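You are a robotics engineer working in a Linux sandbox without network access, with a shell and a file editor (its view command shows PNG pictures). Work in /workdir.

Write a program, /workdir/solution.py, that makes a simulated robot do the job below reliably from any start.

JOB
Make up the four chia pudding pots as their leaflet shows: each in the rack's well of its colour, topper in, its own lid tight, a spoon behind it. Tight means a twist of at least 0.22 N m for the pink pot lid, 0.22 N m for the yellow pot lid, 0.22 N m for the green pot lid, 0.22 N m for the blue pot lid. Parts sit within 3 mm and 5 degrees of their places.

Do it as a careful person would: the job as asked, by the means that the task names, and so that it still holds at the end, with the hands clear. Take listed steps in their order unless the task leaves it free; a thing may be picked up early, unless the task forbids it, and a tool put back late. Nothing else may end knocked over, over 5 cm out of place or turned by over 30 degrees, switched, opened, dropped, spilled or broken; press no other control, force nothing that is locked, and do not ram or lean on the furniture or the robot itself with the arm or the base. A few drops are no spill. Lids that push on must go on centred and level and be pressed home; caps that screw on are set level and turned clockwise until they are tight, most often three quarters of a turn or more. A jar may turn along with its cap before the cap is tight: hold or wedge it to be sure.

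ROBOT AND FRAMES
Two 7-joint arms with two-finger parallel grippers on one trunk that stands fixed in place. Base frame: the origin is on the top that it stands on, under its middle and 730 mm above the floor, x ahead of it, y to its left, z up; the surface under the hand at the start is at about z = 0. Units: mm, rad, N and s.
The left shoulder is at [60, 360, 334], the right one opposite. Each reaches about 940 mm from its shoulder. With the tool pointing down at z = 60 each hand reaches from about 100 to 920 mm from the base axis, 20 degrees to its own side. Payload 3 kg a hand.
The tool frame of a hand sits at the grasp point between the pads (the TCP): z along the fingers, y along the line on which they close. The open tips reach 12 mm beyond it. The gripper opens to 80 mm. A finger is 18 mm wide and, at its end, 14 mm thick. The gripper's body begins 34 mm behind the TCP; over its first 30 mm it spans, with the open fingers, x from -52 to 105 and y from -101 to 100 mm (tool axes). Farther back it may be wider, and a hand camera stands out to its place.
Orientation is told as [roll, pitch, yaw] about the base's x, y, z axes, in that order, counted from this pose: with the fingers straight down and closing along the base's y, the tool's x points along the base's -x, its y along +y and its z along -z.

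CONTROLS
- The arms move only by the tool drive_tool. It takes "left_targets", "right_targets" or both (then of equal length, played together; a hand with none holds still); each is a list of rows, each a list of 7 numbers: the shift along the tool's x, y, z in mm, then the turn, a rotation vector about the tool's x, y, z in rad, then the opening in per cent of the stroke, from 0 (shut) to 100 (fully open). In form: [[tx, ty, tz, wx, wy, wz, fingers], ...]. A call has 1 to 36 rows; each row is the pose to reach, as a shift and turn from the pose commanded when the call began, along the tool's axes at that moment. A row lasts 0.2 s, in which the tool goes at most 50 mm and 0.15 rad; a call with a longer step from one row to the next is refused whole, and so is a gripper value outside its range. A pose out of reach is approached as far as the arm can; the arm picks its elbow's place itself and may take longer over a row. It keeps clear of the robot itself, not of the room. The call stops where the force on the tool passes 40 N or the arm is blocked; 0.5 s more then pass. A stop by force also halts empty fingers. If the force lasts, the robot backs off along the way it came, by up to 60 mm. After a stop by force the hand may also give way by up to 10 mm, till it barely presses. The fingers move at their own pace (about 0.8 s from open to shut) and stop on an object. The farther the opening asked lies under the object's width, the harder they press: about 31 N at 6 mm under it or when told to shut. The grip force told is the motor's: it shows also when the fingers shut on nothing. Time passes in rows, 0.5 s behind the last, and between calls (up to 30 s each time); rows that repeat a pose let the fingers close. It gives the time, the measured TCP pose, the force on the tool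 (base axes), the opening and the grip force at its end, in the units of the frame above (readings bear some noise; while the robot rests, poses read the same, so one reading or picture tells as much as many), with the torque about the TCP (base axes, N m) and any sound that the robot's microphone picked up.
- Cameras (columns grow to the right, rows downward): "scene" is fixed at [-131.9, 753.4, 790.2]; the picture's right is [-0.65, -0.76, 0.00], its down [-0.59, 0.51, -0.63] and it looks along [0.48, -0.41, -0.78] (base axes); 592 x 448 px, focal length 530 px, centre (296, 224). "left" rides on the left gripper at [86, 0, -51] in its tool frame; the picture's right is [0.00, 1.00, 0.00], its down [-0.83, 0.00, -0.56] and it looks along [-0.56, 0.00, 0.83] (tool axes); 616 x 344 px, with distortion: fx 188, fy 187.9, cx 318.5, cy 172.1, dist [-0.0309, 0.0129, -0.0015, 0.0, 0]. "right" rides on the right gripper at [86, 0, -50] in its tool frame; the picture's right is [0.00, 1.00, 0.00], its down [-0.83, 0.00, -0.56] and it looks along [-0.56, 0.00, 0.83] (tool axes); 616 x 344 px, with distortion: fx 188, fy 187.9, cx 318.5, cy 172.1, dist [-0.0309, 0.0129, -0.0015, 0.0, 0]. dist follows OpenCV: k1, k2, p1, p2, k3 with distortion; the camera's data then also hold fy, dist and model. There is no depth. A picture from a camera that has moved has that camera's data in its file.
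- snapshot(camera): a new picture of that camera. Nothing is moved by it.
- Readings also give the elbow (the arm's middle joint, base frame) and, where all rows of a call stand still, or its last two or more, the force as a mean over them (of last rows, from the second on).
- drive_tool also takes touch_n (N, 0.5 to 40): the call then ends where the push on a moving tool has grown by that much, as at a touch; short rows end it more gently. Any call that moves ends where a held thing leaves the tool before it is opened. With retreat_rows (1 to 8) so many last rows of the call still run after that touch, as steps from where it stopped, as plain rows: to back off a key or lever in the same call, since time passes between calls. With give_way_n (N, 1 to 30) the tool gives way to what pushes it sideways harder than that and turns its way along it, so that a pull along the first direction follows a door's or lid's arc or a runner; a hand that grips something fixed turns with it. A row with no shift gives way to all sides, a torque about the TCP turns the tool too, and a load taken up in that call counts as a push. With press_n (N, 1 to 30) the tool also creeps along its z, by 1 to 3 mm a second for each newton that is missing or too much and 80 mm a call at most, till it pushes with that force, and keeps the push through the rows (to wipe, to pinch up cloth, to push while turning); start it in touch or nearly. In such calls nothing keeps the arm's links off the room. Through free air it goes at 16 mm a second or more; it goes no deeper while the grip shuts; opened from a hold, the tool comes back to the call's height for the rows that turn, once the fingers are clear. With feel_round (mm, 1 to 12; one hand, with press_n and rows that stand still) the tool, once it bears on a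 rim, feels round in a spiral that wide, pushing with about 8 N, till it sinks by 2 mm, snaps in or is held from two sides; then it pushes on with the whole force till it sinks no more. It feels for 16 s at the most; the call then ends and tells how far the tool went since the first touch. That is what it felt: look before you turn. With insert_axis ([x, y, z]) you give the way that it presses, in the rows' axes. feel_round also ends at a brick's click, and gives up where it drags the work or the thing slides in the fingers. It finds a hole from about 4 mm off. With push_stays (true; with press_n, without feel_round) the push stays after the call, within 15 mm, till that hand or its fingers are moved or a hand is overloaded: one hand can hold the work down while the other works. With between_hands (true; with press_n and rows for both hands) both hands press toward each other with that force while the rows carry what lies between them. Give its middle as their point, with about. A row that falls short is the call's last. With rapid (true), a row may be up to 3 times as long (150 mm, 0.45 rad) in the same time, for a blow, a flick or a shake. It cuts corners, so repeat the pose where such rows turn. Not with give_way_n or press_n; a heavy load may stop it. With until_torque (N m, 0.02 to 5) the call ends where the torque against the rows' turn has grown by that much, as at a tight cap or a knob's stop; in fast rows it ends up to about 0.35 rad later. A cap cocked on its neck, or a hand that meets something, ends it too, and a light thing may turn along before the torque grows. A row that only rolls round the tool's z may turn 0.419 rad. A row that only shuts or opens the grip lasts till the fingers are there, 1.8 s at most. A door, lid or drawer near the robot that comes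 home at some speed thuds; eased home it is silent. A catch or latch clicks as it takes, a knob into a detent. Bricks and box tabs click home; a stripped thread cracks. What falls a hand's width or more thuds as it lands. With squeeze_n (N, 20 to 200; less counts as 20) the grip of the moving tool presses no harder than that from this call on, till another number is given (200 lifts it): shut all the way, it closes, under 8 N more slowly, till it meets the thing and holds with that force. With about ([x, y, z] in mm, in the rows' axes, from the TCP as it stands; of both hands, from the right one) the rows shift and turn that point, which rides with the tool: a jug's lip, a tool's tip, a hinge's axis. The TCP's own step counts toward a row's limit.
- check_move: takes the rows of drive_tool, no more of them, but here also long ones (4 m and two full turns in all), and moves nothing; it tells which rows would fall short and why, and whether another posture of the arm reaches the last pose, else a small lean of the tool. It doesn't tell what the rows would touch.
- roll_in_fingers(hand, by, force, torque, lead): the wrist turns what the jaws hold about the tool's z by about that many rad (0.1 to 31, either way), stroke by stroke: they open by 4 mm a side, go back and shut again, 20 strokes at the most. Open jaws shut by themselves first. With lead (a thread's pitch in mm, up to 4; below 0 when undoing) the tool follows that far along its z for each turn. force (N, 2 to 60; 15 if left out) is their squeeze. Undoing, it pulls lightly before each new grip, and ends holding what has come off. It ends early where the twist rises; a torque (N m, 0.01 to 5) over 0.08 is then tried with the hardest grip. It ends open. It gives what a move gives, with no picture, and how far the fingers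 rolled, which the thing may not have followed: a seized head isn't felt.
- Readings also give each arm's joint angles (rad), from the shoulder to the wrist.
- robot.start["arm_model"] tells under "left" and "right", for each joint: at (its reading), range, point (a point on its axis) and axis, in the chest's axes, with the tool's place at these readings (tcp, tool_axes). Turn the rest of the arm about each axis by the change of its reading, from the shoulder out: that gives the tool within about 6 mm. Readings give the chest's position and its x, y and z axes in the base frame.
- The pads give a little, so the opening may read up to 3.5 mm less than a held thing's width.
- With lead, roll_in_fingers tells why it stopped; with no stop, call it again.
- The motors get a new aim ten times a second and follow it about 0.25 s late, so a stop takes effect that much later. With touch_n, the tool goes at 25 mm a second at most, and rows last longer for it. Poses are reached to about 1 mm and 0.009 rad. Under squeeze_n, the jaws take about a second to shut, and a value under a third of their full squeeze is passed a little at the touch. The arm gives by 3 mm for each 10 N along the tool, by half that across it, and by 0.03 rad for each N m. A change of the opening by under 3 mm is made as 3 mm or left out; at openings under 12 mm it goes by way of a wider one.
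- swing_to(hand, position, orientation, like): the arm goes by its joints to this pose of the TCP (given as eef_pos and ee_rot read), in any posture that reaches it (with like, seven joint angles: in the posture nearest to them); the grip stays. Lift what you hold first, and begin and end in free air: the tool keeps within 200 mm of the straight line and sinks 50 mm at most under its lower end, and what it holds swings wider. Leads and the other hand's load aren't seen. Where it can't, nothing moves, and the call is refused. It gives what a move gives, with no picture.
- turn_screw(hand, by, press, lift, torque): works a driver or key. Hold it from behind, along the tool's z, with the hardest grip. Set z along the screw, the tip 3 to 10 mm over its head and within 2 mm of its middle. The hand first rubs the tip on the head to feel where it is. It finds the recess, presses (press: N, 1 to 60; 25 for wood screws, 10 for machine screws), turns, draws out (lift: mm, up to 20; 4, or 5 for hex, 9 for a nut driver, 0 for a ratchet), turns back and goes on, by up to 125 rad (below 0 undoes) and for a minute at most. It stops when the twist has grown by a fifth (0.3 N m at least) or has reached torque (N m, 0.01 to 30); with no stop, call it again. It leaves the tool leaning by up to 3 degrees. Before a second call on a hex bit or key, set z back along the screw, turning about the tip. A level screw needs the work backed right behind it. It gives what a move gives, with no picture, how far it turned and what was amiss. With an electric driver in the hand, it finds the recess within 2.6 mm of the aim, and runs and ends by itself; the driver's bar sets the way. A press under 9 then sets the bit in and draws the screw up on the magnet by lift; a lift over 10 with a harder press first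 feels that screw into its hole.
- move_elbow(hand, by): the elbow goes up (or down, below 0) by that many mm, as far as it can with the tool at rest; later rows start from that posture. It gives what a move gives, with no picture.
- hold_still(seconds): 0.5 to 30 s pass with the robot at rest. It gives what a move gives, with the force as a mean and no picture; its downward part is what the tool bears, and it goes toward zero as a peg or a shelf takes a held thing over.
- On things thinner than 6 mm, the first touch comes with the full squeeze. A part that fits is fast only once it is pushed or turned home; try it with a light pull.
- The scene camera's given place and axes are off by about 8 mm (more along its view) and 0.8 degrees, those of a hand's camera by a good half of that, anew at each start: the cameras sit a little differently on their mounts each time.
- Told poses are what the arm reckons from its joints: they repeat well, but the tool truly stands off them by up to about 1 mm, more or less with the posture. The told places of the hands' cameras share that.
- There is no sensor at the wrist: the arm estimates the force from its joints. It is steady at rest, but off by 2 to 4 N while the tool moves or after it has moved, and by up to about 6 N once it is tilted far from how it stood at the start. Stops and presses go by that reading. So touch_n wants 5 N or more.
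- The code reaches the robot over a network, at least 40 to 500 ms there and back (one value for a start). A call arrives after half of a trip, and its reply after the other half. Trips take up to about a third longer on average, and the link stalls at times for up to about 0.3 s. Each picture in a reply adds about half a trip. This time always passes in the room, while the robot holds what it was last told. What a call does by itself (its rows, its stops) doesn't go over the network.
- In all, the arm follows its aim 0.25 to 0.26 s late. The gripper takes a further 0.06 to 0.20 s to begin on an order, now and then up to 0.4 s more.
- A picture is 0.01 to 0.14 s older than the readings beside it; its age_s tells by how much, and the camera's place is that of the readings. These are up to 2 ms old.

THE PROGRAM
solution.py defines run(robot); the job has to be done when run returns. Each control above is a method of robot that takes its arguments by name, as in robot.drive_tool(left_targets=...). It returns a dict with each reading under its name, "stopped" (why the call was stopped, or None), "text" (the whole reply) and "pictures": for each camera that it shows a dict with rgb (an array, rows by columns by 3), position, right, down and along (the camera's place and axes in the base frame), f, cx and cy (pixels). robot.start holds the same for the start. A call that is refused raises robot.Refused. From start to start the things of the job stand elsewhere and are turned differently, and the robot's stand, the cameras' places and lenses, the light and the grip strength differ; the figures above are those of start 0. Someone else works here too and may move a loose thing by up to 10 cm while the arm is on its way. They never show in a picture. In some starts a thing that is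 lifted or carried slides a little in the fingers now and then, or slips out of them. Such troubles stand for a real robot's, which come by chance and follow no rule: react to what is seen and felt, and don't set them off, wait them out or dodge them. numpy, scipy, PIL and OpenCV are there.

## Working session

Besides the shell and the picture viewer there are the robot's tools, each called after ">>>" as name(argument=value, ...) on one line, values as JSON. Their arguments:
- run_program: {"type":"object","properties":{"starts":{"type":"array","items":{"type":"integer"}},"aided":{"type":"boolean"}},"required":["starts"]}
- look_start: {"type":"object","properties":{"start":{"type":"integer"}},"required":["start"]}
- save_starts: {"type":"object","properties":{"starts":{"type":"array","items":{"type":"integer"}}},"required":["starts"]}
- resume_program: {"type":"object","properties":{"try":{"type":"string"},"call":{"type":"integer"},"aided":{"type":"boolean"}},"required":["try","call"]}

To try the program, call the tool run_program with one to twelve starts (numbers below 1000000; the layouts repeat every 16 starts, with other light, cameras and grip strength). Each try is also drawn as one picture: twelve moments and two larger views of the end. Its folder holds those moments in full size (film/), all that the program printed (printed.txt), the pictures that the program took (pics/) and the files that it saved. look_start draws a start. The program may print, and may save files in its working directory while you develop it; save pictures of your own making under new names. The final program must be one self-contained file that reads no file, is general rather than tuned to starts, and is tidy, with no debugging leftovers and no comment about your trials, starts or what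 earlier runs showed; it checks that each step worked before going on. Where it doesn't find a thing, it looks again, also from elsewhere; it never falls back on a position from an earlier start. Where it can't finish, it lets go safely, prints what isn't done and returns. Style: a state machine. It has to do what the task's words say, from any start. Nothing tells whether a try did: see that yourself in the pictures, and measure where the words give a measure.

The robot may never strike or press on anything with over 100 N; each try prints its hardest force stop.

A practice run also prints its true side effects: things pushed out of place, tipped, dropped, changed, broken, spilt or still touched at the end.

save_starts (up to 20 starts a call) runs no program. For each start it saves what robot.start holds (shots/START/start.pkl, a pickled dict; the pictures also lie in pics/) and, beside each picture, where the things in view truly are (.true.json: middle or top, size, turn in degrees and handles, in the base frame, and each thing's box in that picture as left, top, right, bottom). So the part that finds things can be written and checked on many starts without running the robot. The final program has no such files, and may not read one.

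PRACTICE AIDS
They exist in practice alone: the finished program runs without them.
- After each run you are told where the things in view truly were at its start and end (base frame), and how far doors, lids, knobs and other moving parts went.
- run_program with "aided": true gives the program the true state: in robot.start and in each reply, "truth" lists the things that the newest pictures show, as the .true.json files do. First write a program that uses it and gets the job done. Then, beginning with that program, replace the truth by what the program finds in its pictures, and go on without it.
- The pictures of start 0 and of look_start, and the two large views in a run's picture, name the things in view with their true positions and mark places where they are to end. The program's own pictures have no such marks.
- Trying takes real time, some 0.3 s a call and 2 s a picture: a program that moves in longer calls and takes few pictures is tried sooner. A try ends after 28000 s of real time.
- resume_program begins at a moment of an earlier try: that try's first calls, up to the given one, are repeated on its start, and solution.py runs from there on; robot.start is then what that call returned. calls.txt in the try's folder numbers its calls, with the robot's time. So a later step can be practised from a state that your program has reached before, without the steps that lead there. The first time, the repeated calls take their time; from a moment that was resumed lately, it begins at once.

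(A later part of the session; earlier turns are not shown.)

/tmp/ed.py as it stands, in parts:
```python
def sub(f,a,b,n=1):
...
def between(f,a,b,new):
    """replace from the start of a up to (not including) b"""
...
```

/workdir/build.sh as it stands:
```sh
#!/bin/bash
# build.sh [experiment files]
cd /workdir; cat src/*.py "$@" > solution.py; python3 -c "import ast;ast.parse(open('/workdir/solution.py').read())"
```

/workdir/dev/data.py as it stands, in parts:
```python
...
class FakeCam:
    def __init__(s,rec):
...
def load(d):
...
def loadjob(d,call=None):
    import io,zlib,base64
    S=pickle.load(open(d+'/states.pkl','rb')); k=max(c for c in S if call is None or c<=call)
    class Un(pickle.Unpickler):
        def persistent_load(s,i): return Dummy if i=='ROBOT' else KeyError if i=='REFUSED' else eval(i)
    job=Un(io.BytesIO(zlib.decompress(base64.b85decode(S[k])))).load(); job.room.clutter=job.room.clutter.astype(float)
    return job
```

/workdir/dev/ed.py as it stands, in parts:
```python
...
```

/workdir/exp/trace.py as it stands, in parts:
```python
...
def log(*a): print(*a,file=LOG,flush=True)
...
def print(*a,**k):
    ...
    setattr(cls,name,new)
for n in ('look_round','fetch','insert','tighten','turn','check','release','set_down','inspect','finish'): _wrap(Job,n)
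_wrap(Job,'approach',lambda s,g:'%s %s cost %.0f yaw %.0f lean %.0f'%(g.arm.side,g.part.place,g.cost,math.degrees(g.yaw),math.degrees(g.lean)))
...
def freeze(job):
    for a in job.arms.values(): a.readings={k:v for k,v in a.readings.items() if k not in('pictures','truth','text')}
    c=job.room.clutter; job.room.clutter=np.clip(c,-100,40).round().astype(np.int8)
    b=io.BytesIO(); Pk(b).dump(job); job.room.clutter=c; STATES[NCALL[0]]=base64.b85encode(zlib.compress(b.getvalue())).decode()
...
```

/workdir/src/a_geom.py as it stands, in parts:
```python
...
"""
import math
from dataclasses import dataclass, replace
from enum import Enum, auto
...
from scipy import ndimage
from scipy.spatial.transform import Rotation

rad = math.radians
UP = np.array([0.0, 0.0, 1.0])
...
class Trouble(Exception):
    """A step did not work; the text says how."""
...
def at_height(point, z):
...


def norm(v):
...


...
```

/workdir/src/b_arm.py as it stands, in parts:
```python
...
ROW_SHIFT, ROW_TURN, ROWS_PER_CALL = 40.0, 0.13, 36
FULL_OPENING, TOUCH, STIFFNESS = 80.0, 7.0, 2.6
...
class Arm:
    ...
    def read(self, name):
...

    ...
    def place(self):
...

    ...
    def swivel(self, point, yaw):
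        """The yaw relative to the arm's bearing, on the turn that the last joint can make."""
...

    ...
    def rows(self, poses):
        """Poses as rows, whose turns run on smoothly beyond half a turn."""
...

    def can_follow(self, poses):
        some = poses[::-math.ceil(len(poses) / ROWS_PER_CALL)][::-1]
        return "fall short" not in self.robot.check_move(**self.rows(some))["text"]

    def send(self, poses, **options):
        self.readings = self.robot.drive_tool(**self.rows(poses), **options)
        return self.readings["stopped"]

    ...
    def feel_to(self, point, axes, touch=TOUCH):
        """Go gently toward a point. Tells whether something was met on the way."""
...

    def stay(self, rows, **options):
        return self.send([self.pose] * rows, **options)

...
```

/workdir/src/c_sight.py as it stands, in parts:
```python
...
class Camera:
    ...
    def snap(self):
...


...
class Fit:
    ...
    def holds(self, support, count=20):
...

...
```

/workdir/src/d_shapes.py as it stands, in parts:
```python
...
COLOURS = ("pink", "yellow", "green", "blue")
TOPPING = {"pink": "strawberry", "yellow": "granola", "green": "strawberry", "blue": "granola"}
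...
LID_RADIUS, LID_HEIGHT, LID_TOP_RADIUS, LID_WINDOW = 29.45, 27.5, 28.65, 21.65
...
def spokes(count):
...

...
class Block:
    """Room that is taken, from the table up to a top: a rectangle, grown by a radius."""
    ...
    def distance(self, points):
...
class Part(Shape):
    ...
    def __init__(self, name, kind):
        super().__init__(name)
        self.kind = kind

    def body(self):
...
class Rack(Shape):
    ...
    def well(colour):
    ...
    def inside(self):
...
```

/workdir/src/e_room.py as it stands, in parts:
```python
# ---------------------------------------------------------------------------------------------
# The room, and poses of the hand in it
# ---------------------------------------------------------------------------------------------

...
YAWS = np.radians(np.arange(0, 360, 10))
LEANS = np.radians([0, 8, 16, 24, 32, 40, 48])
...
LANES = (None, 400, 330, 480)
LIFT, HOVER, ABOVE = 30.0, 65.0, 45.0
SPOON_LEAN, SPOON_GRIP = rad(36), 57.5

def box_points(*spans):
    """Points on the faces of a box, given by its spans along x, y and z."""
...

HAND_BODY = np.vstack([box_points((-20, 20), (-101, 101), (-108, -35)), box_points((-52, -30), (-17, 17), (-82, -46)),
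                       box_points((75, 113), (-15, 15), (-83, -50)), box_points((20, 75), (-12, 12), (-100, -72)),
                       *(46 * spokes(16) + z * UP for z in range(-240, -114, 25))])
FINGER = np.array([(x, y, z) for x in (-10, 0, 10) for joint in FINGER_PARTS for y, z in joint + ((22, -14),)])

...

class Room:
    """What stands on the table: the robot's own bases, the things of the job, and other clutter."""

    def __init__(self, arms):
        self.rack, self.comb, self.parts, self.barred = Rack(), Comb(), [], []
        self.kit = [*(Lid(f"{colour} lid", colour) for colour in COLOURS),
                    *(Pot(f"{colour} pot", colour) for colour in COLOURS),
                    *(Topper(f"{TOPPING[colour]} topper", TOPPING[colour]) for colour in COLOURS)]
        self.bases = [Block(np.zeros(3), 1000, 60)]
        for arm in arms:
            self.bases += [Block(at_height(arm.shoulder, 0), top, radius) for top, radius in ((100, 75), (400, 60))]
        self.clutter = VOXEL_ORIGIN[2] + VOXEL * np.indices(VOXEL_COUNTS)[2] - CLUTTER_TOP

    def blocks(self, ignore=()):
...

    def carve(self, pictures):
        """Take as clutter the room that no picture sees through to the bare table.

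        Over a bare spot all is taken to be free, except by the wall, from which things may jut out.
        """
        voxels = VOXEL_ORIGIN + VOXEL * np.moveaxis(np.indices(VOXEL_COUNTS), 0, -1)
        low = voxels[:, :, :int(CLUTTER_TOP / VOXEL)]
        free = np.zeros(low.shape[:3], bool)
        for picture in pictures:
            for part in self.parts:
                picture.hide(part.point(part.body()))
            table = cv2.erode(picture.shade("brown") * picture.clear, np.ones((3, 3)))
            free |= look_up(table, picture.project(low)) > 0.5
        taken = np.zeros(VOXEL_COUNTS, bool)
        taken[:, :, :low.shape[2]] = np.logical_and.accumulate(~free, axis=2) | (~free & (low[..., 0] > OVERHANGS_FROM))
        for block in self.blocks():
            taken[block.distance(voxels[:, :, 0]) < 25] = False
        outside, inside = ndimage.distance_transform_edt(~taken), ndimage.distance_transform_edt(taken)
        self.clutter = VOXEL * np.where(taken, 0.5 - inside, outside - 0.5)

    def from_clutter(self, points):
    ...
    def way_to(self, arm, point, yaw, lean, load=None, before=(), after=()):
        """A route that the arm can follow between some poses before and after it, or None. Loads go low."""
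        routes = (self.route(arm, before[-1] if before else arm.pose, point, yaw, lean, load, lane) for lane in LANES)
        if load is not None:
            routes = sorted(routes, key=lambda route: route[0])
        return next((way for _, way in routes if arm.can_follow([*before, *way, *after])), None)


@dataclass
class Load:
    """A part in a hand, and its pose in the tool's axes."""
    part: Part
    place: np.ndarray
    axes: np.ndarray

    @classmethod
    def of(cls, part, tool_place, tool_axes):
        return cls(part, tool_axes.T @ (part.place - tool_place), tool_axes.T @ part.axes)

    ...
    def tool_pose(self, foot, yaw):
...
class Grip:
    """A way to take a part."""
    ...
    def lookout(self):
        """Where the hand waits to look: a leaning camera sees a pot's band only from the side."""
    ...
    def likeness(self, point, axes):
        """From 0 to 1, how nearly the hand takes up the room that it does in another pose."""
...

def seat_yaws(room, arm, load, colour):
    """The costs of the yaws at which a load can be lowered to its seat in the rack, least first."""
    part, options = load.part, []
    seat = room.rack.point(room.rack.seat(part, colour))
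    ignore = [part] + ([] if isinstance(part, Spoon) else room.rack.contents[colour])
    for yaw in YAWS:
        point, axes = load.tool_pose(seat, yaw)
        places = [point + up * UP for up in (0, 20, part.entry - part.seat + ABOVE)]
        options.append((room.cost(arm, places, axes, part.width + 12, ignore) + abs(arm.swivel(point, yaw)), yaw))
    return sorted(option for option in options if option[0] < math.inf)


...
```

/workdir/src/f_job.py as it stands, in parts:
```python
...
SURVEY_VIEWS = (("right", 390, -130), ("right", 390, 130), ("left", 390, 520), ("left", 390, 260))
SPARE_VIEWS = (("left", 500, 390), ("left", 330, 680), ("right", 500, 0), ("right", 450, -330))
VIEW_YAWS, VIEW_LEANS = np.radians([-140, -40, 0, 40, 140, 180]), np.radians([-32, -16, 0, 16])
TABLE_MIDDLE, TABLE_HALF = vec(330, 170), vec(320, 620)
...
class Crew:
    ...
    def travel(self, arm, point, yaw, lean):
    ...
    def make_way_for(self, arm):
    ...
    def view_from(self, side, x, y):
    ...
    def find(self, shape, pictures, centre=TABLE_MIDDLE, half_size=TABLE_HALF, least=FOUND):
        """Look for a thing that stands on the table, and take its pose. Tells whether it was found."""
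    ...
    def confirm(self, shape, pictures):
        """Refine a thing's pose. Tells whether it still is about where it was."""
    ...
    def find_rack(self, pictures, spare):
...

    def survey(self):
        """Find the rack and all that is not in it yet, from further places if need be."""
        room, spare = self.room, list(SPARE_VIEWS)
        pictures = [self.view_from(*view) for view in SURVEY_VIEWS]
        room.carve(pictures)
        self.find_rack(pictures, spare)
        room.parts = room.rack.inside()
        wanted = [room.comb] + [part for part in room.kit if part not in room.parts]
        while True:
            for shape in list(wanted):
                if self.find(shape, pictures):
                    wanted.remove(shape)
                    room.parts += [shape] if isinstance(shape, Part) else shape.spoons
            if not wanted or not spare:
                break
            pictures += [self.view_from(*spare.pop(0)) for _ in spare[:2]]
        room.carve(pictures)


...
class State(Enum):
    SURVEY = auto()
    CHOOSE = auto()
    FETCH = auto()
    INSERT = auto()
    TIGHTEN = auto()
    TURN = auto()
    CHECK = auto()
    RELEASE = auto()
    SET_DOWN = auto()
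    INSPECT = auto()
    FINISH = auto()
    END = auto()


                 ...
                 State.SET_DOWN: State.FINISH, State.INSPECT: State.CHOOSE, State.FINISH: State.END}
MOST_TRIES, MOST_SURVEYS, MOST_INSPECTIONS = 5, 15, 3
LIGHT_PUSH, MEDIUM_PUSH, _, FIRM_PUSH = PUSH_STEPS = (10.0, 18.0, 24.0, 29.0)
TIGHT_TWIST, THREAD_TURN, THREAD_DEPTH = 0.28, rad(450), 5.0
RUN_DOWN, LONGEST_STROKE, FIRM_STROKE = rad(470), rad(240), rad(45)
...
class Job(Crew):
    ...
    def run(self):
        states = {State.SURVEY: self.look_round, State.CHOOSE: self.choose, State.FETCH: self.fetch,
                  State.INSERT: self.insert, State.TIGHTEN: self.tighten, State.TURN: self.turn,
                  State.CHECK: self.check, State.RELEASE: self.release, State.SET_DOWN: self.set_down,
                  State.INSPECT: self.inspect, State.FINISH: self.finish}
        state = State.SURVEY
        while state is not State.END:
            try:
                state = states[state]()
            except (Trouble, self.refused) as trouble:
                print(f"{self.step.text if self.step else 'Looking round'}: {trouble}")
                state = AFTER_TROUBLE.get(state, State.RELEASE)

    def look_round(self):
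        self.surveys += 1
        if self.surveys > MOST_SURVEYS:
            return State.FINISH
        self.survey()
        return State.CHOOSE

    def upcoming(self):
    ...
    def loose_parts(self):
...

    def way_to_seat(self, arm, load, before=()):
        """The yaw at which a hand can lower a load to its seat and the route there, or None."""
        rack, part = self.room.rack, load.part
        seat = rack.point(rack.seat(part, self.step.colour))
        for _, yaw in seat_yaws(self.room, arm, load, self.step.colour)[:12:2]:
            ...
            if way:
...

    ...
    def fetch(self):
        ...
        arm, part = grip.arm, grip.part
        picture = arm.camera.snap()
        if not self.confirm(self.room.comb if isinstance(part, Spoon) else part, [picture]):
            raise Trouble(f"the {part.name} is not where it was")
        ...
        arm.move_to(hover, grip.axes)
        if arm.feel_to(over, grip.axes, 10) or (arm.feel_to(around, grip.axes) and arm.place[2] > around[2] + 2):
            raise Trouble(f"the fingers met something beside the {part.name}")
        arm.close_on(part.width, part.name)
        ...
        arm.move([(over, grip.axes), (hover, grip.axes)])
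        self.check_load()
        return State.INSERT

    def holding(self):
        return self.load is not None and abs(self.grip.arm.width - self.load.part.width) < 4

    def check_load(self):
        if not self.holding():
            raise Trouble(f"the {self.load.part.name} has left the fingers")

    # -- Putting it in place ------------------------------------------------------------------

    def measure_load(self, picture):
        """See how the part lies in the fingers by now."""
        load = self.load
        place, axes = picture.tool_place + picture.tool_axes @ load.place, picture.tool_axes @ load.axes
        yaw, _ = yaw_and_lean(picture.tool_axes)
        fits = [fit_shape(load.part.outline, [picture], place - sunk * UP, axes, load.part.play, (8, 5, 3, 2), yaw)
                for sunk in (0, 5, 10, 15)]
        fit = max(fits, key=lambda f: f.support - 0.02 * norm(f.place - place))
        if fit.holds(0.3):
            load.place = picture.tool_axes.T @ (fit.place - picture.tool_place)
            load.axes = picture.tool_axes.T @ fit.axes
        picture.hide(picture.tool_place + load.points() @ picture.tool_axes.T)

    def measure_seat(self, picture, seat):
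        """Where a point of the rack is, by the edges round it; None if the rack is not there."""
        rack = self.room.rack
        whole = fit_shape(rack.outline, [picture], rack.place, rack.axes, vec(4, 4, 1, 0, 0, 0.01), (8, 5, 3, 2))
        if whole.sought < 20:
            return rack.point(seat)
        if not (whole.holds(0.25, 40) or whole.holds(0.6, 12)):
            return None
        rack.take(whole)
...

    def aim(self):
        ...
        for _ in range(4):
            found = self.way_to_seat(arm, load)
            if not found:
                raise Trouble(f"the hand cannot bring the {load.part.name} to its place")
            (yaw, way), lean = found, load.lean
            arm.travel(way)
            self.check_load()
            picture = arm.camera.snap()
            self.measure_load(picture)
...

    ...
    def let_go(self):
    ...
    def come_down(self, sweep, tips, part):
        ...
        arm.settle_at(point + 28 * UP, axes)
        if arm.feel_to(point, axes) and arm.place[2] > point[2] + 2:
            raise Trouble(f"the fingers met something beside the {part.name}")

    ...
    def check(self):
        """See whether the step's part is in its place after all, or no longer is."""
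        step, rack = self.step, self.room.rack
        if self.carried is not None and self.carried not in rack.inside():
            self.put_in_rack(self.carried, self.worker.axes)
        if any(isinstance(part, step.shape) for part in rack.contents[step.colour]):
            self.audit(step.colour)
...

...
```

```bash
cd /workdir && cat > /tmp/e3.py <<'E'
exec(open('/workdir/dev/ed.py').read())
sub('G','import math\n','import copy\nimport math\n')
sub('G','from scipy.spatial.transform import Rotation','from scipy.spatial import Delaunay\nfrom scipy.spatial.transform import Rotation')
between('B','    def can_follow(self, poses):','\n    def send(','''    def can_follow(self, before, way, after):
        some = way[::-math.ceil(len(way) / (ROWS_PER_CALL - len(before) - len(after)))][::-1]
        return "fall short" not in self.robot.check_move(**self.rows([*before, *some, *after]))["text"]
''')
sub('B','''    def stay(self, rows''','''    def is_barred(self, point, axes, touch=TOUCH):
        """Feel toward a point. Tells whether something is in the way: one touch may be the joints' friction."""
        for _ in range(3):
            last = self.place
            if not self.feel_to(point, axes, touch) or norm(self.place - point) < 2.5:
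                return False
        return norm(self.place - last) < 2 or self.feel_to(point, axes, touch)

    def stay(self, rows''')
sub('R','arm.can_follow([*before, *way, *after])','arm.can_follow(before, way, after)')
between('R','HAND_BODY = ','FINGER = ','''HAND_BODY = np.vstack([box_points((-20, 20), (-101, 101), (-108, -35)), box_points((-26, 26), (-60, 60), (-108, -64)),
                       box_points((-52, -30), (-17, 17), (-82, -46)), box_points((20, 75), (-12, 12), (-100, -72)),
                       box_points((75, 113), (-15, 15), (-83, -50)),
                       *(46 * spokes(16) + z * UP for z in range(-240, -114, 25))])
''')
sub('R','((100, 75), (400, 60))','((155, 86), (400, 60))')
sub('R','''    def carve(self, pictures):''','''    def seat_for(self, part, colour):
        near = [] if isinstance(part, Spoon) else self.rack.contents[colour]
        return Seat(self.rack.point(self.rack.seat(part, colour)), part.entry - part.seat + ABOVE, near)

    def later(self, gone):
        """The room as it will be with four pots in the rack and some kinds of parts off the table."""
        room = copy.copy(self)
        room.bases = self.bases + [Block(self.rack.point(self.rack.well(c)), FULL_POT_TOP, LID_RADIUS) for c in COLOURS]
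        room.parts = [part for part in self.parts if not isinstance(part, gone)]
        return room

    def bare_spots(self, arms):
        """Places on the table, among the things of the job and so well on it, the roomiest first."""
        known = np.array([shape.place[:2] for shape in (self.rack, self.comb, *self.parts)])
        spots = np.array(list(product(*(np.arange(low, high, 30) for low, high in zip(known.min(0), known.max(0))), [1])))
        spots = spots[Delaunay(known).find_simplex(spots[:, :2]) >= 0]
        room = [block.distance(spots) for block in self.blocks()] + [self.from_clutter(spots)]
        room += [np.linalg.norm((spots - arm.shoulder)[:, :2], axis=1) - 200 for arm in arms]
        room = np.min(room, axis=0)
        return [at_height(spots[k], 0) for k in np.argsort(-room) if room[k] > LID_RADIUS + 15]

    def carve(self, pictures):''')
sub('R','''class Room:
''','''@dataclass
class Seat:
    """Where a part's foot is to rest, how high over that it is brought, and what it is put onto."""
    place: np.ndarray
    rise: float
    near: list


class Room:
''')
sub('R','LIFT, HOVER, ABOVE = 30.0, 65.0, 45.0','LIFT, HOVER, ABOVE = 30.0, 65.0, 45.0\nFULL_POT_TOP, EASY = 100.0, 25.0')
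between('R','def seat_yaws(','\n\n@dataclass\nclass Sweep','''def seat_yaws(room, arm, load, seat):
    """The costs of the yaws at which a load can be lowered to a seat, least first."""
    options = []
    for yaw in YAWS:
        point, axes = load.tool_pose(seat.place, yaw)
        places = [point + up * UP for up in (0, 20, seat.rise)]
        cost = room.cost(arm, places, axes, load.part.width + 12, [load.part, *seat.near])
        options.append((cost + abs(arm.swivel(point, yaw)), yaw))
    return sorted(option for option in options if option[0] < math.inf)


def takes_for(room, arm, part, lean):
    """The grips at one lean by which a hand can take a part, best first."""
    yaws, ignore = YAWS, [part]
    if isinstance(part, Spoon):
        yaws, ignore = [math.atan2(part.axes[1, 2], part.axes[0, 2])], [part, room.comb]
    grips = [Grip(20 * lean + abs(arm.swivel(part.place, yaw)), arm, part, yaw, lean) for yaw in yaws]
    for grip in grips:
        grip.cost += room.cost(arm, [grip.lookout(), *grip.places()], grip.axes, grip.opening, ignore)
        grip.cost += 40 * sum(grip.likeness(*pose) for pose in room.barred)
    return sorted((grip for grip in grips if grip.cost < math.inf), key=lambda grip: grip.cost)


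def grips_for(room, arms, part, seat):
    """The grips by which a part can be taken and then put on a seat, best first."""
    grips = []
    for lean, arm in product([SPOON_LEAN] if isinstance(part, Spoon) else LEANS, arms):
        if len(grips) > 3 and 20 * lean > grips[3].cost:
            break
        takes = takes_for(room, arm, part, lean)[:12:3]
        seats = takes and seat_yaws(room, arm, takes[0].load(), seat)
        grips += [replace(grip, cost=grip.cost + seats[0][0]) for grip in takes if seats]
        grips.sort(key=lambda grip: grip.cost)
    return grips


def hemmed_in(room, arms, part, place):
    """Whether a topper or a lid would be hard to take from a place when its turn comes."""
    later, moved = room.later((Pot, type(part)) if isinstance(part, Topper) else Part), copy.copy(part)
    moved.place = place
    return all(grip.cost > EASY for lean, arm in product(LEANS, arms) for grip in takes_for(later, arm, moved, lean)[:1])
''')
# job
sub('J','''    SURVEY = auto()
''','''    SURVEY = auto()
    LAY_ASIDE = auto()
''')
sub('J','''{State.SURVEY: self.look_round, State.CHOOSE: self.choose, State.FETCH: self.fetch,
                  State.INSERT: self.insert, State.TIGHTEN: self.tighten, State.TURN: self.turn,
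                  State.CHECK: self.check, State.RELEASE: self.release, State.SET_DOWN: self.set_down,
                  State.INSPECT: self.inspect, State.FINISH: self.finish}''',
'''{State.SURVEY: self.look_round, State.LAY_ASIDE: self.lay_aside, State.CHOOSE: self.choose,
                  State.FETCH: self.fetch, State.INSERT: self.insert, State.TIGHTEN: self.tighten,
                  State.TURN: self.turn, State.CHECK: self.check, State.RELEASE: self.release,
                  State.SET_DOWN: self.set_down, State.INSPECT: self.inspect, State.FINISH: self.finish}''')
sub('J','''        self.survey()
        return State.CHOOSE
''','''        self.survey(SURVEY_SHIFTS[(self.surveys - 1) % len(SURVEY_SHIFTS)])
        return State.LAY_ASIDE
''')
sub('J','VIEW_YAWS, VIEW_LEANS =','SURVEY_SHIFTS = ((0, 0), (30, 70), (0, -60))\nVIEW_YAWS, VIEW_LEANS =')
between('J','    def survey(self):','\n\n# ------','''    def survey(self, shift):
        """Find the rack and all that is not in it yet, from further places if need be."""
        room = self.room
        first, spare = ([(side, x + shift[0], y + shift[1]) for side, x, y in views] for views in (SURVEY_VIEWS, SPARE_VIEWS))
        pictures = [self.view_from(*view) for view in first]
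        room.parts = room.rack.inside()
        room.carve(pictures)
        self.find_rack(pictures, spare)
        wanted = [room.comb] + [part for part in room.kit if part not in room.parts]
        while True:
            for shape in list(wanted):
                if self.find(shape, pictures):
                    wanted.remove(shape)
                    room.parts += [shape] if isinstance(shape, Part) else shape.spoons
            room.carve(pictures)
            if not wanted or not spare:
                return
            pictures += [self.view_from(*spare.pop(0)) for _ in spare[:2]]
            room.carve(pictures)
''')
between('J','    def way_to_seat(self','        picture = arm.camera.snap()\n        if not self.confirm(self.room.comb','''    def way_to_seat(self, arm, load, seat, before=()):
        """The yaw at which a hand can lower a load to a seat and the route there, or None."""
        for _, yaw in seat_yaws(self.room, arm, load, seat)[:12:2]:
            over, _ = load.tool_pose(seat.place + seat.rise * UP, yaw)
            down_and_up = [load.tool_pose(seat.place + up * UP, yaw) for up in (-4, ABOVE, 2 * ABOVE)]
            way = self.room.way_to(arm, over, yaw, load.lean, load, before, down_and_up)
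            if way:
                return yaw, way
        return None

    def carry_to(self, seat):
        """Bring the load over a seat. Gives the hand's yaw there."""
        found = self.way_to_seat(self.grip.arm, self.load, seat)
        if not found:
            raise Trouble(f"the hand cannot bring the {self.load.part.name} to its place")
        self.grip.arm.travel(found[1])
        self.check_load()
        return found[0]

    def approach(self, parts, seat):
        """Bring a hand to where it can take one of some parts and carry it to a seat."""
        grips = [grip for part in parts for grip in grips_for(self.room, self.arms.values(), part, seat)]
        for grip in sorted(grips, key=lambda g: g.cost + 2 * (g.arm in self.parked))[:16]:
            arm, poses = grip.arm, [(place, grip.axes) for place in grip.places()]
            self.make_way_for(arm)
            arm.opening = FULL_OPENING
            way = self.room.way_to(arm, grip.lookout(), grip.yaw, grip.lean, after=poses)
            if way:
                self.grip = grip
                arm.travel(way)
                if self.way_to_seat(arm, grip.load(), seat, poses + poses[::-1]):
                    return grip
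        raise Trouble(f"no hand can take the {parts[0].name}")

    def pick_up(self, grip):
        arm, part = grip.arm, grip.part
''')
sub('J','''        if arm.feel_to(over, grip.axes, 10) or (arm.feel_to(around, grip.axes) and arm.place[2] > around[2] + 2):
''','''        if arm.is_barred(over, grip.axes, 9) or arm.is_barred(around, grip.axes):
''')
sub('J','''        self.check_load()
        return State.INSERT
''','''        self.check_load()

    def fetch(self):
        step = self.step
        parts = [part for part in self.loose_parts() if isinstance(part, step.shape)
                 and part.kind in (step.colour, TOPPING[step.colour], "spoon")]
        if not parts:
            raise Trouble("the part has not been found")
        self.pick_up(self.approach(parts, self.room.seat_for(parts[0], step.colour)))
        return State.INSERT

    def lay_aside(self):
        """Move a part to a bare spot, if the pots in the rack would be in the way of the hand that takes it."""
        room, arms = self.room, self.arms.values()
        self.step = self.grip = self.carried = None
        parts = [part for part in self.loose_parts() if isinstance(part, (Topper, Lid)) and part.moves < MOST_MOVES]
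        for part in sorted(parts, key=lambda p: p.moves):
            if hemmed_in(room, arms, part, part.place):
                seats = (Seat(spot, LIFT, []) for spot in room.later(()).bare_spots(arms)[:24:2])
                seat = next((seat for seat in seats if not hemmed_in(room, arms, part, seat.place)
                             and grips_for(room, arms, part, seat)), None)
                if seat:
                    part.moves += 1
                    self.pick_up(self.approach([part], seat))
                    yaw = self.carry_to(seat)
                    self.grip.arm.is_barred(*self.load.tool_pose(seat.place - UP, yaw))
                    self.let_go()
                    part.place = seat.place
                    return State.LAY_ASIDE
        return State.CHOOSE
''')
sub('S','''        super().__init__(name)
        self.kind = kind
''','''        super().__init__(name)
        self.kind, self.moves = kind, 0
''')
sub('J','MOST_TRIES, MOST_SURVEYS, MOST_INSPECTIONS = 5, 15, 3','MOST_TRIES, MOST_SURVEYS, MOST_INSPECTIONS, MOST_MOVES = 5, 15, 3, 2')
sub('J','''            found = self.way_to_seat(arm, load)
            if not found:
                raise Trouble(f"the hand cannot bring the {load.part.name} to its place")
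            (yaw, way), lean = found, load.lean
            arm.travel(way)
            self.check_load()
''','''            yaw, lean = self.carry_to(self.room.seat_for(load.part, colour)), load.lean
''')
sub('J','''        if not (whole.holds(0.25, 40) or whole.holds(0.6, 12)):
''','''        if whole.count < whole.sought / 4 + 7:
''')
sub('J','''        if arm.feel_to(point, axes) and arm.place[2] > point[2] + 2:
''','''        if arm.is_barred(point, axes):
''')
sub('J','''        step, rack = self.step, self.room.rack
        if self.carried''','''        step, rack = self.step, self.room.rack
        if step is None:
            return State.SURVEY
        if self.carried''')
sub('J','= 0.28, rad(450)','= 0.26, rad(450)')
sub('T',"'look_round','fetch'","'look_round','lay_aside','fetch'")
E
python3 /tmp/e3.py; cat > dev/t_hem.py <<'E'
exec(open('/workdir/dev/data.py').read())
import time
for d in sys.argv[1:]:
    S=pickle.load(open(d+'/states.pkl','rb')); job=loadjob(d,min(S)); room=job.room; room.barred=[]; arms=list(job.arms.values()); room.bases=Room(arms).bases
    out=[]; t=time.time()
    for part in room.parts:
        if isinstance(part,(Topper,Lid)):
            later=room.later((Pot,Topper) if isinstance(part,Topper) else Part); m=copy.copy(part); best=1e3
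            for lean,arm in product(LEANS,arms):
                if 20*lean>best or best<14: break
                for g in takes_for(later,arm,m,lean)[:1]: best=min(best,g.cost)
            if best>14:
                s='%s(%.0f,%.0f) %.0f'%(part.name[-3:],*part.place[:2],best)
                if best>EASY:
                    sp=room.later(()).bare_spots(arms)
                    for spot in sp[:24:2]:
                        seat=Seat(spot,LIFT,[]); gs=grips_for(room,arms,part,seat)
                        if gs and not hemmed_in(room,arms,part,spot): s+=' -> (%.0f,%.0f) of %d by %s l%.0f c%.0f'%(*spot[:2],len(sp),gs[0].arm.side,math.degrees(gs[0].lean),gs[0].cost); break
                    else: s+=' NO SPOT'
                out.append(s)
    print(d[-4:],'%.0fs'%(time.time()-t),' | '.join(out))
E
python3 dev/t_hem.py runs/036* runs/035_start100[578] runs/034*
```

```text
1004 7s lid(192,353) 27 NO SPOT | per(133,-223) 16
1006 5s lid(486,659) 31 NO SPOT | per(181,489) 18
1009 7s lid(198,464) 15 | lid(553,466) 40 NO SPOT | per(228,295) 51 NO SPOT | per(196,370) 24
1010 11s lid(161,251) 60 NO SPOT | per(151,137) 26 NO SPOT | per(83,-220) 18 | per(51,153) 27 NO SPOT
1011 7s lid(193,431) 17 | per(202,331) 75 NO SPOT | per(165,242) 18
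1012 7s lid(185,243) 24 | lid(548,645) 36 NO SPOT | per(128,527) 14
1013 7s lid(233,368) 15 | per(155,-241) 17 | per(186,226) 22
1014 5s per(181,267) 40 NO SPOT
1005 4s lid(544,619) 15 | per(114,485) 19
1007 7s lid(221,345) 15 | per(179,-262) 19
1008 6s lid(100,504) 17 | per(282,-59) 16
1002 4s lid(127,204) 15 | per(174,484) 18
1003 7s lid(179,259) 17 | per(298,-242) 15
```

```bash
cd /workdir && cat > dev/t_hem.py <<'E'
exec(open('/workdir/dev/data.py').read())
import time
def best_cost(room,arms,m):
    best=1e3
    for lean,arm in product(LEANS,arms):
        if 20*lean>best or best<14: break
        for g in takes_for(room,arm,m,lean)[:1]: best=min(best,g.cost)
    return best
for d in sys.argv[1:]:
    S=pickle.load(open(d+'/states.pkl','rb')); job=loadjob(d,min(S)); room=job.room; room.barred=[]; arms=list(job.arms.values()); room.bases=Room(arms).bases
    sp=room.later(()).bare_spots(arms); print(d,len(sp),[tuple(s[:2].round().astype(int).tolist()) for s in sp[:8]])
    for part in room.parts:
        if isinstance(part,(Topper,Lid)):
            later=room.later((Pot,Topper) if isinstance(part,Topper) else Part); m=copy.copy(part); best=best_cost(later,arms,m)
            if best>EASY:
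                s='  %s(%.0f,%.0f) later %.0f now %.0f:'%(part.name[-3:],*part.place[:2],best,best_cost(room,arms,part))
                for spot in sp[:10:2]:
                    seat=Seat(spot,LIFT,[]); gs=grips_for(room,arms,part,seat); m.place=spot
                    s+=' %s/%.0f'%('%.0f'%gs[0].cost if gs else '-',best_cost(later,arms,m))
                print(s)
E
python3 dev/t_hem.py runs/036_start10{04,09,10,11,14}
```

```text
runs/036_start1004 0 []
  lid(192,353) later 27 now 34:
runs/036_start1009 0 []
  lid(553,466) later 40 now 40:
  per(228,295) later 51 now 15:
runs/036_start1010 0 []
  lid(161,251) later 60 now 21:
  per(151,137) later 26 now 9:
  per(51,153) later 27 now 34:
runs/036_start1011 0 []
  per(202,331) later 75 now 20:
runs/036_start1014 0 []
  per(181,267) later 40 now 17:
```

```bash
cd /workdir && sed -i 's/np.clip(c,-100,40)/np.clip(c,-100,100)/' exp/trace.py && sed -i 's/job.room.clutter=job.room.clutter.astype(float)$/c=job.room.clutter.astype(float); job.room.clutter=np.where(c<0,c,VOXEL*(ndimage.distance_transform_edt(c>0)-.5))/' dev/data.py && python3 dev/t_hem.py runs/036_start10{04,09,10,11,14}
```

```text
runs/036_start1004 21 [(163, 43), (193, 73), (193, 43), (163, 13), (193, 13), (193, 103), (223, 103), (223, 73)]
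  lid(192,353) later 27 now 34: 35/2 38/1 38/1 39/12 51/1
runs/036_start1009 39 [(170, 36), (170, 66), (170, 6), (170, 96), (140, 36), (200, 6), (200, 36), (200, 66)]
  lid(553,466) later 40 now 40: 40/0 41/0 41/2 40/1 43/13
  per(228,295) later 51 now 15: 15/0 15/0 15/2 15/0 15/13
runs/036_start1010 31 [(141, -69), (141, -39), (141, -9), (141, 21), (351, 291), (141, -99), (111, -69), (111, -99)]
  lid(161,251) later 60 now 21: 24/6 23/6 53/13 23/8 23/12
  per(151,137) later 26 now 9: 10/6 10/6 9/12 10/8 12/12
  per(51,153) later 27 now 34: 35/6 35/6 40/12 38/8 42/12
runs/036_start1011 21 [(147, 56), (177, 26), (177, 56), (177, 86), (147, 26), (147, 86), (177, -4), (177, 116)]
  per(202,331) later 75 now 20: 21/7 20/5 21/0 21/0 22/1
runs/036_start1014 14 [(194, 116), (194, 86), (194, 56), (254, -124), (194, 146), (254, -94), (404, -94), (434, -4)]
  per(181,267) later 40 now 17: 17/10 17/3 17/17 42/0 51/0
```

```bash
cd /workdir && cat > /tmp/e4.py <<'E'
exec(open('/workdir/dev/ed.py').read())
between('R','def hemmed_in(','\n\n@dataclass\nclass Sweep','''def effort(room, arms, part, place):
    """The cost of the best grip for a part at a place, counting all easy grips alike."""
    moved, least = copy.copy(part), math.inf
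    moved.place = place
    for lean, arm in product(LEANS, arms):
        if least > EASY:
            least = min([least] + [grip.cost for grip in takes_for(room, arm, moved, lean, part)])
    return max(least, EASY)


def better_spot(room, arms, part):
    """A seat on the table for a topper or a lid that would be hemmed in when its turn comes, or None."""
    later = room.later((Pot, Topper) if isinstance(part, Topper) else Part)
    then = effort(later, arms, part, part.place)
    if then > EASY + 4 and then > effort(room, arms, part, part.place) + 4:
        for spot in room.later(()).bare_spots(arms)[:24:2]:
            seat = Seat(spot, LIFT, [])
            if effort(later, arms, part, spot) <= EASY and grips_for(room, arms, part, seat):
                return seat
    return None
''')
sub('R','''def effort(room, arms, part, place):
    """The cost of the best grip for a part at a place, counting all easy grips alike."""
    moved, least = copy.copy(part), math.inf
    moved.place = place
''','''def effort(room, arms, part):
    """The cost of the best grip for a part, counting all easy grips alike."""
    least = math.inf
''')
sub('R','takes_for(room, arm, moved, lean, part)','takes_for(room, arm, part, lean)')
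sub('R','''    then = effort(later, arms, part, part.place)
    if then > EASY + 4 and then > effort(room, arms, part, part.place) + 4:
        for spot in room.later(()).bare_spots(arms)[:24:2]:
            seat = Seat(spot, LIFT, [])
            if effort(later, arms, part, spot) <= EASY and grips_for(room, arms, part, seat):
''','''    then, moved = effort(later, arms, part), copy.copy(part)
    if then > EASY and then > effort(room, arms, part) + 4:
        for spot in room.later(()).bare_spots(arms)[:24:2]:
            moved.place, seat = spot, Seat(spot, LIFT, [])
            if effort(later, arms, moved) <= EASY and grips_for(room, arms, part, seat):
''')
between('J','    def lay_aside(self):','\n    def holding(self)','''    def lay_aside(self):
        """Move a part to a bare spot, if the pots in the rack would be in the way of the hand that takes it."""
        self.step = self.grip = self.carried = None
        parts = [part for part in self.loose_parts() if isinstance(part, (Topper, Lid)) and part.moves < MOST_MOVES]
        for part in sorted(parts, key=lambda p: p.moves):
            seat = better_spot(self.room, self.arms.values(), part)
            if seat:
                part.moves += 1
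                self.pick_up(self.approach([part], seat))
                yaw = self.carry_to(seat)
                self.grip.arm.is_barred(*self.load.tool_pose(seat.place - UP, yaw))
                self.let_go()
                part.place = seat.place
                return State.LAY_ASIDE
        return State.CHOOSE
''')
E
python3 /tmp/e4.py; ./build.sh exp/trace.py; cat > dev/res.py <<'E'
# res.py rundirs : troubles and the final looks
import sys,re
for d in sys.argv[1:]:
    L=open(d+'/log.txt').read().split('\n')
    print(d[-14:],'aside',sum('== lay_aside' in l for l in L)-sum('== look_round' in l for l in L),'pecks',sum('touch_n=5' in l for l in L),'checks',sum('== check' in l for l in L))
E
```

```text
(no output)
```

>>> run_program(starts=[1010,1011,1014,1015,1016,1017])

```text
start 1010: the program ran to its end; ended at 1519 s after 731 calls; force stops 0; side effects: none; picture: runs/042_start1010/film.png
truly, at the start (base frame, mm): white pot rack middle [272.0, 51.0, 20.0], turned -89.0 degrees; pink pudding pot middle [300.0, -273.0, 39.0], turned -83.0 degrees; strawberry topper middle [81.0, -221.0, 13.0], turned -115.0 degrees; bamboo spoon middle [421.0, 119.0, 20.0], turned 90.0 degrees; yellow pudding pot middle [399.0, 185.0, 39.0], turned -94.0 degrees; granola topper middle [50.0, 153.0, 13.0], turned -94.0 degrees; bamboo spoon middle [421.0, 73.0, 20.0], turned 90.0 degrees; green pudding pot middle [270.0, 363.0, 39.0], turned -152.0 degrees; strawberry topper middle [151.0, 137.0, 13.0], turned -80.0 degrees; bamboo spoon middle [421.0, 27.0, 20.0], turned 90.0 degrees; blue pudding pot middle [436.0, -142.0, 39.0], turned -96.0 degrees; granola topper middle [345.0, -196.0, 13.0], turned -92.0 degrees; bamboo spoon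 middle [421.0, -19.0, 20.0], turned 90.0 degrees; pink pot lid middle [161.0, 250.0, 14.0], turned -168.0 degrees; yellow pot lid middle [199.0, -205.0, 14.0], turned -123.0 degrees; green pot lid middle [458.0, -279.0, 14.0], turned -88.0 degrees
truly, at the end (base frame, mm): white pot rack middle [275.0, 50.0, 20.0], turned -89.0 degrees; pink pudding pot middle [259.0, 179.0, 45.0], turned 134.0 degrees; strawberry topper middle [259.0, 179.0, 84.0], turned 140.0 degrees; bamboo spoon middle [317.0, -78.0, 66.0], turned 91.0 degrees; yellow pudding pot middle [260.0, 94.0, 45.0], turned -172.0 degrees; granola topper middle [262.0, -80.0, 84.0], turned 166.0 degrees; bamboo spoon middle [315.0, 93.0, 66.0], turned 91.0 degrees; green pudding pot middle [261.0, 7.0, 45.0], turned 73.0 degrees; strawberry topper middle [261.0, 7.0, 84.0], turned -75.0 degrees; bamboo spoon middle [316.0, 7.0, 66.0], turned 90.0 degrees; blue pudding pot middle [262.0, -80.0, 45.0], turned 164.0 degrees; granola topper middle [260.0, 94.0, 84.0], turned -110.0 degrees; bamboo spoon middle [314.0, 179.0, 66.0], turned 91.0 degrees; pink pot lid middle [259.0, 179.0, 86.0], turned 41.0 degrees; yellow pot lid middle [260.0, 94.0, 86.0], turned 3.0 degrees; green pot lid middle [261.0, 7.0, 86.0], turned 130.0 degrees
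All four pots are made up.

start 1011: the program ran to its end; ended at 1869 s after 919 calls; force stops 0; side effects: none; picture: runs/042_start1011/film.png
truly, at the start (base frame, mm): white pot rack middle [323.0, 150.0, 20.0], turned -90.0 degrees; pink pudding pot middle [320.0, -150.0, 39.0], turned -79.0 degrees; strawberry topper middle [115.0, -89.0, 13.0], turned -64.0 degrees; bamboo spoon middle [457.0, 176.0, 20.0], turned 89.0 degrees; yellow pudding pot middle [478.0, 306.0, 39.0], turned -102.0 degrees; granola topper middle [164.0, 242.0, 13.0], turned -110.0 degrees; bamboo spoon middle [457.0, 130.0, 20.0], turned 89.0 degrees; green pudding pot middle [326.0, 476.0, 39.0], turned 101.0 degrees; strawberry topper middle [201.0, 332.0, 13.0], turned -74.0 degrees; bamboo spoon middle [456.0, 84.0, 20.0], turned 89.0 degrees; blue pudding pot middle [460.0, -54.0, 39.0], turned -94.0 degrees; granola topper middle [384.0, -67.0, 13.0], turned -101.0 degrees; bamboo spoon middle [456.0, 38.0, 20.0], turned 89.0 degrees; pink pot lid middle [193.0, 431.0, 14.0], turned -27.0 degrees; yellow pot lid middle [230.0, -91.0, 14.0], turned -54.0 degrees; green pot lid middle [514.0, -184.0, 14.0], turned -111.0 degrees
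truly, at the end (base frame, mm): white pot rack middle [326.0, 148.0, 20.0], turned -92.0 degrees; pink pudding pot middle [316.0, 277.0, 45.0], turned -14.0 degrees; strawberry topper middle [311.0, 104.0, 84.0], turned -79.0 degrees; bamboo spoon middle [371.0, 275.0, 66.0], turned -71.0 degrees; yellow pudding pot middle [313.0, 190.0, 45.0], turned -44.0 degrees; granola topper middle [308.0, 18.0, 84.0], turned -127.0 degrees; bamboo spoon middle [365.0, 103.0, 66.0], turned 89.0 degrees; green pudding pot middle [311.0, 105.0, 45.0], turned -28.0 degrees; strawberry topper middle [316.0, 277.0, 84.0], turned -158.0 degrees; bamboo spoon middle [363.0, 18.0, 66.0], turned 88.0 degrees; blue pudding pot middle [308.0, 18.0, 45.0], turned 177.0 degrees; granola topper middle [313.0, 190.0, 84.0], turned -113.0 degrees; bamboo spoon middle [368.0, 189.0, 66.0], turned 88.0 degrees; pink pot lid middle [316.0, 277.0, 86.0], turned 73.0 degrees; yellow pot lid middle [313.0, 190.0, 86.0], turned 107.0 degrees; green pot lid middle [311.0, 105.0, 86.0], turned 73.0 degrees
spoon facing the pink pot: the rack is not where it was
spoon facing the blue pot: the rack is not where it was
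spoon facing the pink pot: the rack is not where it was
spoon facing the blue pot: the rack is not where it was
spoon facing the pink pot: the rack is not where it was
spoon facing the pink pot: the rack is not where it was
spoon facing the pink pot: the rack is not where it was
Not done: spoon facing the pink pot

start 1014: the program ran to its end; ended at 2054 s after 809 calls; force stops 0; side effects: none; picture: runs/042_start1014/film.png
truly, at the start (base frame, mm): white pot rack middle [314.0, 152.0, 20.0], turned -91.0 degrees; pink pudding pot middle [346.0, -153.0, 39.0], turned -79.0 degrees; strawberry topper middle [169.0, -140.0, 13.0], turned 91.0 degrees; bamboo spoon middle [473.0, 204.0, 20.0], turned 88.0 degrees; yellow pudding pot middle [491.0, 304.0, 39.0], turned -74.0 degrees; granola topper middle [181.0, 267.0, 13.0], turned -94.0 degrees; bamboo spoon middle [471.0, 158.0, 20.0], turned 88.0 degrees; green pudding pot middle [393.0, 454.0, 39.0], turned -62.0 degrees; strawberry topper middle [313.0, 403.0, 13.0], turned -90.0 degrees; bamboo spoon middle [469.0, 112.0, 20.0], turned 88.0 degrees; blue pudding pot middle [501.0, -45.0, 39.0], turned -92.0 degrees; granola topper middle [330.0, -73.0, 13.0], turned -92.0 degrees; bamboo spoon middle [467.0, 66.0, 20.0], turned 88.0 degrees; pink pot lid middle [212.0, 469.0, 14.0], turned -92.0 degrees; yellow pot lid middle [164.0, -46.0, 14.0], turned -73.0 degrees; green pot lid middle [477.0, -152.0, 14.0], turned -85.0 degrees
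truly, at the end (base frame, mm): white pot rack middle [327.0, 163.0, 20.0], turned -98.0 degrees; pink pudding pot middle [331.0, 294.0, 45.0], turned 152.0 degrees; strawberry topper middle [307.0, 123.0, 84.0], turned 19.0 degrees; bamboo spoon middle [361.0, 114.0, 66.0], turned 82.0 degrees; yellow pudding pot middle [318.0, 208.0, 45.0], turned -20.0 degrees; granola topper middle [295.0, 37.0, 84.0], turned 130.0 degrees; bamboo spoon middle [349.0, 30.0, 66.0], turned 82.0 degrees; green pudding pot middle [306.0, 122.0, 45.0], turned 167.0 degrees; strawberry topper middle [330.0, 293.0, 84.0], turned -150.0 degrees; bamboo spoon middle [373.0, 200.0, 66.0], turned 82.0 degrees; blue pudding pot middle [295.0, 37.0, 45.0], turned 143.0 degrees; granola topper middle [318.0, 208.0, 84.0], turned -88.0 degrees; bamboo spoon middle [385.0, 284.0, 66.0], turned 82.0 degrees; pink pot lid middle [331.0, 294.0, 86.0], turned 11.0 degrees; yellow pot lid middle [318.0, 208.0, 86.0], turned 77.0 degrees; green pot lid middle [306.0, 122.0, 86.0], turned 149.0 degrees
pink lid on: the pink lid does not go in
All four pots are made up.

start 1015: the program ran to its end; ended at 1838 s after 925 calls; force stops 2, the hardest at 40 N; side effects: none; picture: runs/042_start1015/film.png
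truly, at the start (base frame, mm): white pot rack middle [273.0, 100.0, 20.0], turned -90.0 degrees; pink pudding pot middle [271.0, -204.0, 39.0], turned -111.0 degrees; strawberry topper middle [89.0, -203.0, 13.0], turned -65.0 degrees; bamboo spoon middle [421.0, 191.0, 20.0], turned 87.0 degrees; yellow pudding pot middle [407.0, 286.0, 39.0], turned -120.0 degrees; granola topper middle [72.0, 212.0, 13.0], turned -61.0 degrees; bamboo spoon middle [419.0, 145.0, 20.0], turned 87.0 degrees; green pudding pot middle [306.0, 407.0, 39.0], turned -61.0 degrees; strawberry topper middle [165.0, 243.0, 13.0], turned -76.0 degrees; bamboo spoon middle [416.0, 99.0, 20.0], turned 87.0 degrees; blue pudding pot middle [436.0, -60.0, 39.0], turned -120.0 degrees; granola topper middle [313.0, -120.0, 13.0], turned -86.0 degrees; bamboo spoon middle [414.0, 53.0, 20.0], turned 87.0 degrees; pink pot lid middle [180.0, 381.0, 14.0], turned -90.0 degrees; yellow pot lid middle [106.0, -8.0, 14.0], turned -90.0 degrees; green pot lid middle [473.0, -194.0, 14.0], turned -71.0 degrees
truly, at the end (base frame, mm): white pot rack middle [275.0, 96.0, 20.0], turned -90.0 degrees; pink pudding pot middle [260.0, 225.0, 45.0], turned 159.0 degrees; strawberry topper middle [259.0, 53.0, 84.0], turned -146.0 degrees; bamboo spoon middle [315.0, 138.0, 66.0], turned 90.0 degrees; yellow pudding pot middle [260.0, 140.0, 45.0], turned 133.0 degrees; granola topper middle [260.0, -34.0, 84.0], turned -119.0 degrees; bamboo spoon middle [315.0, 53.0, 66.0], turned 90.0 degrees; green pudding pot middle [260.0, 54.0, 45.0], turned 159.0 degrees; strawberry topper middle [260.0, 225.0, 84.0], turned -66.0 degrees; bamboo spoon middle [416.0, 101.0, 20.0], turned 87.0 degrees; blue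 pudding pot middle [260.0, -33.0, 45.0], turned -167.0 degrees; granola topper middle [260.0, 140.0, 84.0], turned -154.0 degrees; bamboo spoon middle [315.0, -34.0, 66.0], turned 90.0 degrees; pink pot lid middle [180.0, 381.0, 14.0], turned -90.0 degrees; yellow pot lid middle [260.0, 140.0, 86.0], turned 55.0 degrees; green pot lid middle [260.0, 54.0, 86.0], turned 131.0 degrees
pink lid on: no hand can take the pink lid
pink lid on: the right arm was stopped on its way (stopped in row 15 (right hand): the force on the tool passed its limit at 40 N (the readings are from after the stop); the commanded pose is now the measured one)
pink lid on: no hand can take the pink lid
pink lid on: no hand can take the pink lid
pink lid on: the right arm was stopped on its way (stopped in row 15 (right hand): the arm was blocked (hand on something outside); the commanded pose is now the measured one)
pink lid on: no hand can take the pink lid
pink lid on: no hand can take the pink lid
pink lid on: the right arm was stopped on its way (stopped in row 15 (right hand): the force on the tool passed its limit at 40 N (the readings are from after the stop); the commanded pose is now the measured one)
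Not done: pink lid on; pink lid tight; spoon behind the pink pot; spoon facing the pink pot

start 1016: the program ran to its end; ended at 1578 s after 772 calls; force stops 0; side effects: none; picture: runs/042_start1016/film.png
truly, at the start (base frame, mm): white pot rack middle [323.0, 250.0, 20.0], turned -90.0 degrees; pink pudding pot middle [333.0, -55.0, 39.0], turned -93.0 degrees; strawberry topper middle [139.0, -22.0, 13.0], turned -114.0 degrees; bamboo spoon middle [464.0, 313.0, 20.0], turned 89.0 degrees; yellow pudding pot middle [499.0, 389.0, 39.0], turned -93.0 degrees; granola topper middle [209.0, 349.0, 13.0], turned -27.0 degrees; bamboo spoon middle [463.0, 267.0, 20.0], turned 89.0 degrees; green pudding pot middle [427.0, 444.0, 39.0], turned -93.0 degrees; strawberry topper middle [343.0, 480.0, 13.0], turned -103.0 degrees; bamboo spoon middle [463.0, 221.0, 20.0], turned 89.0 degrees; blue pudding pot middle [453.0, 60.0, 39.0], turned -117.0 degrees; granola topper middle [365.0, 27.0, 13.0], turned -86.0 degrees; bamboo spoon middle [462.0, 175.0, 20.0], turned 89.0 degrees; yellow pot lid middle [195.0, 131.0, 14.0], turned -103.0 degrees; green pot lid middle [548.0, -56.0, 14.0], turned -83.0 degrees; blue pot lid middle [520.0, 567.0, 14.0], turned -63.0 degrees
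truly, at the end (base frame, mm): white pot rack middle [321.0, 247.0, 20.0], turned -91.0 degrees; pink pudding pot middle [308.0, 377.0, 45.0], turned 126.0 degrees; strawberry topper middle [306.0, 204.0, 84.0], turned 122.0 degrees; bamboo spoon middle [363.0, 376.0, 66.0], turned 90.0 degrees; yellow pudding pot middle [307.0, 290.0, 45.0], turned -22.0 degrees; granola topper middle [307.0, 290.0, 84.0], turned 133.0 degrees; bamboo spoon middle [362.0, 290.0, 66.0], turned 90.0 degrees; green pudding pot middle [307.0, 204.0, 45.0], turned 153.0 degrees; strawberry topper middle [308.0, 377.0, 84.0], turned 155.0 degrees; bamboo spoon middle [361.0, 117.0, 66.0], turned 89.0 degrees; blue pudding pot middle [305.0, 118.0, 45.0], turned -177.0 degrees; granola topper middle [306.0, 118.0, 84.0], turned -84.0 degrees; bamboo spoon middle [361.0, 204.0, 66.0], turned 90.0 degrees; pink pot lid middle [308.0, 377.0, 86.0], turned -102.0 degrees; yellow pot lid middle [307.0, 290.0, 86.0], turned 171.0 degrees; green pot lid middle [307.0, 204.0, 86.0], turned 55.0 degrees
pink lid on: the fingers met something beside the pink lid
spoon facing the pink pot: no hand can turn it
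All four pots are made up.

start 1017: the program ran to its end; ended at 1676 s after 731 calls; force stops 0; side effects: none; picture: runs/042_start1017/film.png
truly, at the start (base frame, mm): white pot rack middle [323.0, 350.0, 20.0], turned -90.0 degrees; pink pudding pot middle [393.0, 56.0, 39.0], turned -93.0 degrees; strawberry topper middle [95.0, 103.0, 13.0], turned -115.0 degrees; bamboo spoon middle [467.0, 411.0, 20.0], turned 90.0 degrees; yellow pudding pot middle [473.0, 572.0, 39.0], turned -122.0 degrees; granola topper middle [161.0, 510.0, 13.0], turned -113.0 degrees; bamboo spoon middle [467.0, 365.0, 20.0], turned 90.0 degrees; green pudding pot middle [327.0, 662.0, 39.0], turned -92.0 degrees; strawberry topper middle [321.0, 572.0, 13.0], turned -73.0 degrees; bamboo spoon middle [467.0, 319.0, 20.0], turned 90.0 degrees; blue pudding pot middle [492.0, 148.0, 39.0], turned -75.0 degrees; granola topper middle [332.0, 136.0, 13.0], turned -86.0 degrees; bamboo spoon middle [467.0, 273.0, 20.0], turned 90.0 degrees; pink pot lid middle [176.0, 628.0, 14.0], turned 97.0 degrees; yellow pot lid middle [184.0, 216.0, 14.0], turned -72.0 degrees; green pot lid middle [555.0, 43.0, 14.0], turned -69.0 degrees
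truly, at the end (base frame, mm): white pot rack middle [323.0, 353.0, 20.0], turned -90.0 degrees; pink pudding pot middle [308.0, 483.0, 45.0], turned -54.0 degrees; strawberry topper middle [308.0, 311.0, 84.0], turned 153.0 degrees; bamboo spoon middle [364.0, 482.0, 66.0], turned 90.0 degrees; yellow pudding pot middle [309.0, 397.0, 45.0], turned 88.0 degrees; granola topper middle [309.0, 225.0, 84.0], turned 77.0 degrees; bamboo spoon middle [363.0, 396.0, 66.0], turned 90.0 degrees; strawberry topper middle [307.0, 482.0, 84.0], turned -165.0 degrees; bamboo spoon middle [363.0, 224.0, 66.0], turned 90.0 degrees; granola topper middle [309.0, 397.0, 84.0], turned -77.0 degrees; bamboo spoon middle [363.0, 310.0, 66.0], turned 91.0 degrees; pink pot lid middle [308.0, 483.0, 86.0], turned -92.0 degrees; yellow pot lid middle [309.0, 397.0, 86.0], turned 151.0 degrees; green pot lid middle [308.0, 311.0, 86.0], turned -148.0 degrees; blue pot lid middle [308.0, 224.0, 86.0], turned -177.0 degrees; grey spoon comb middle [452.0, 342.0, 10.0], turned -90.0 degrees
All four pots are made up.
```

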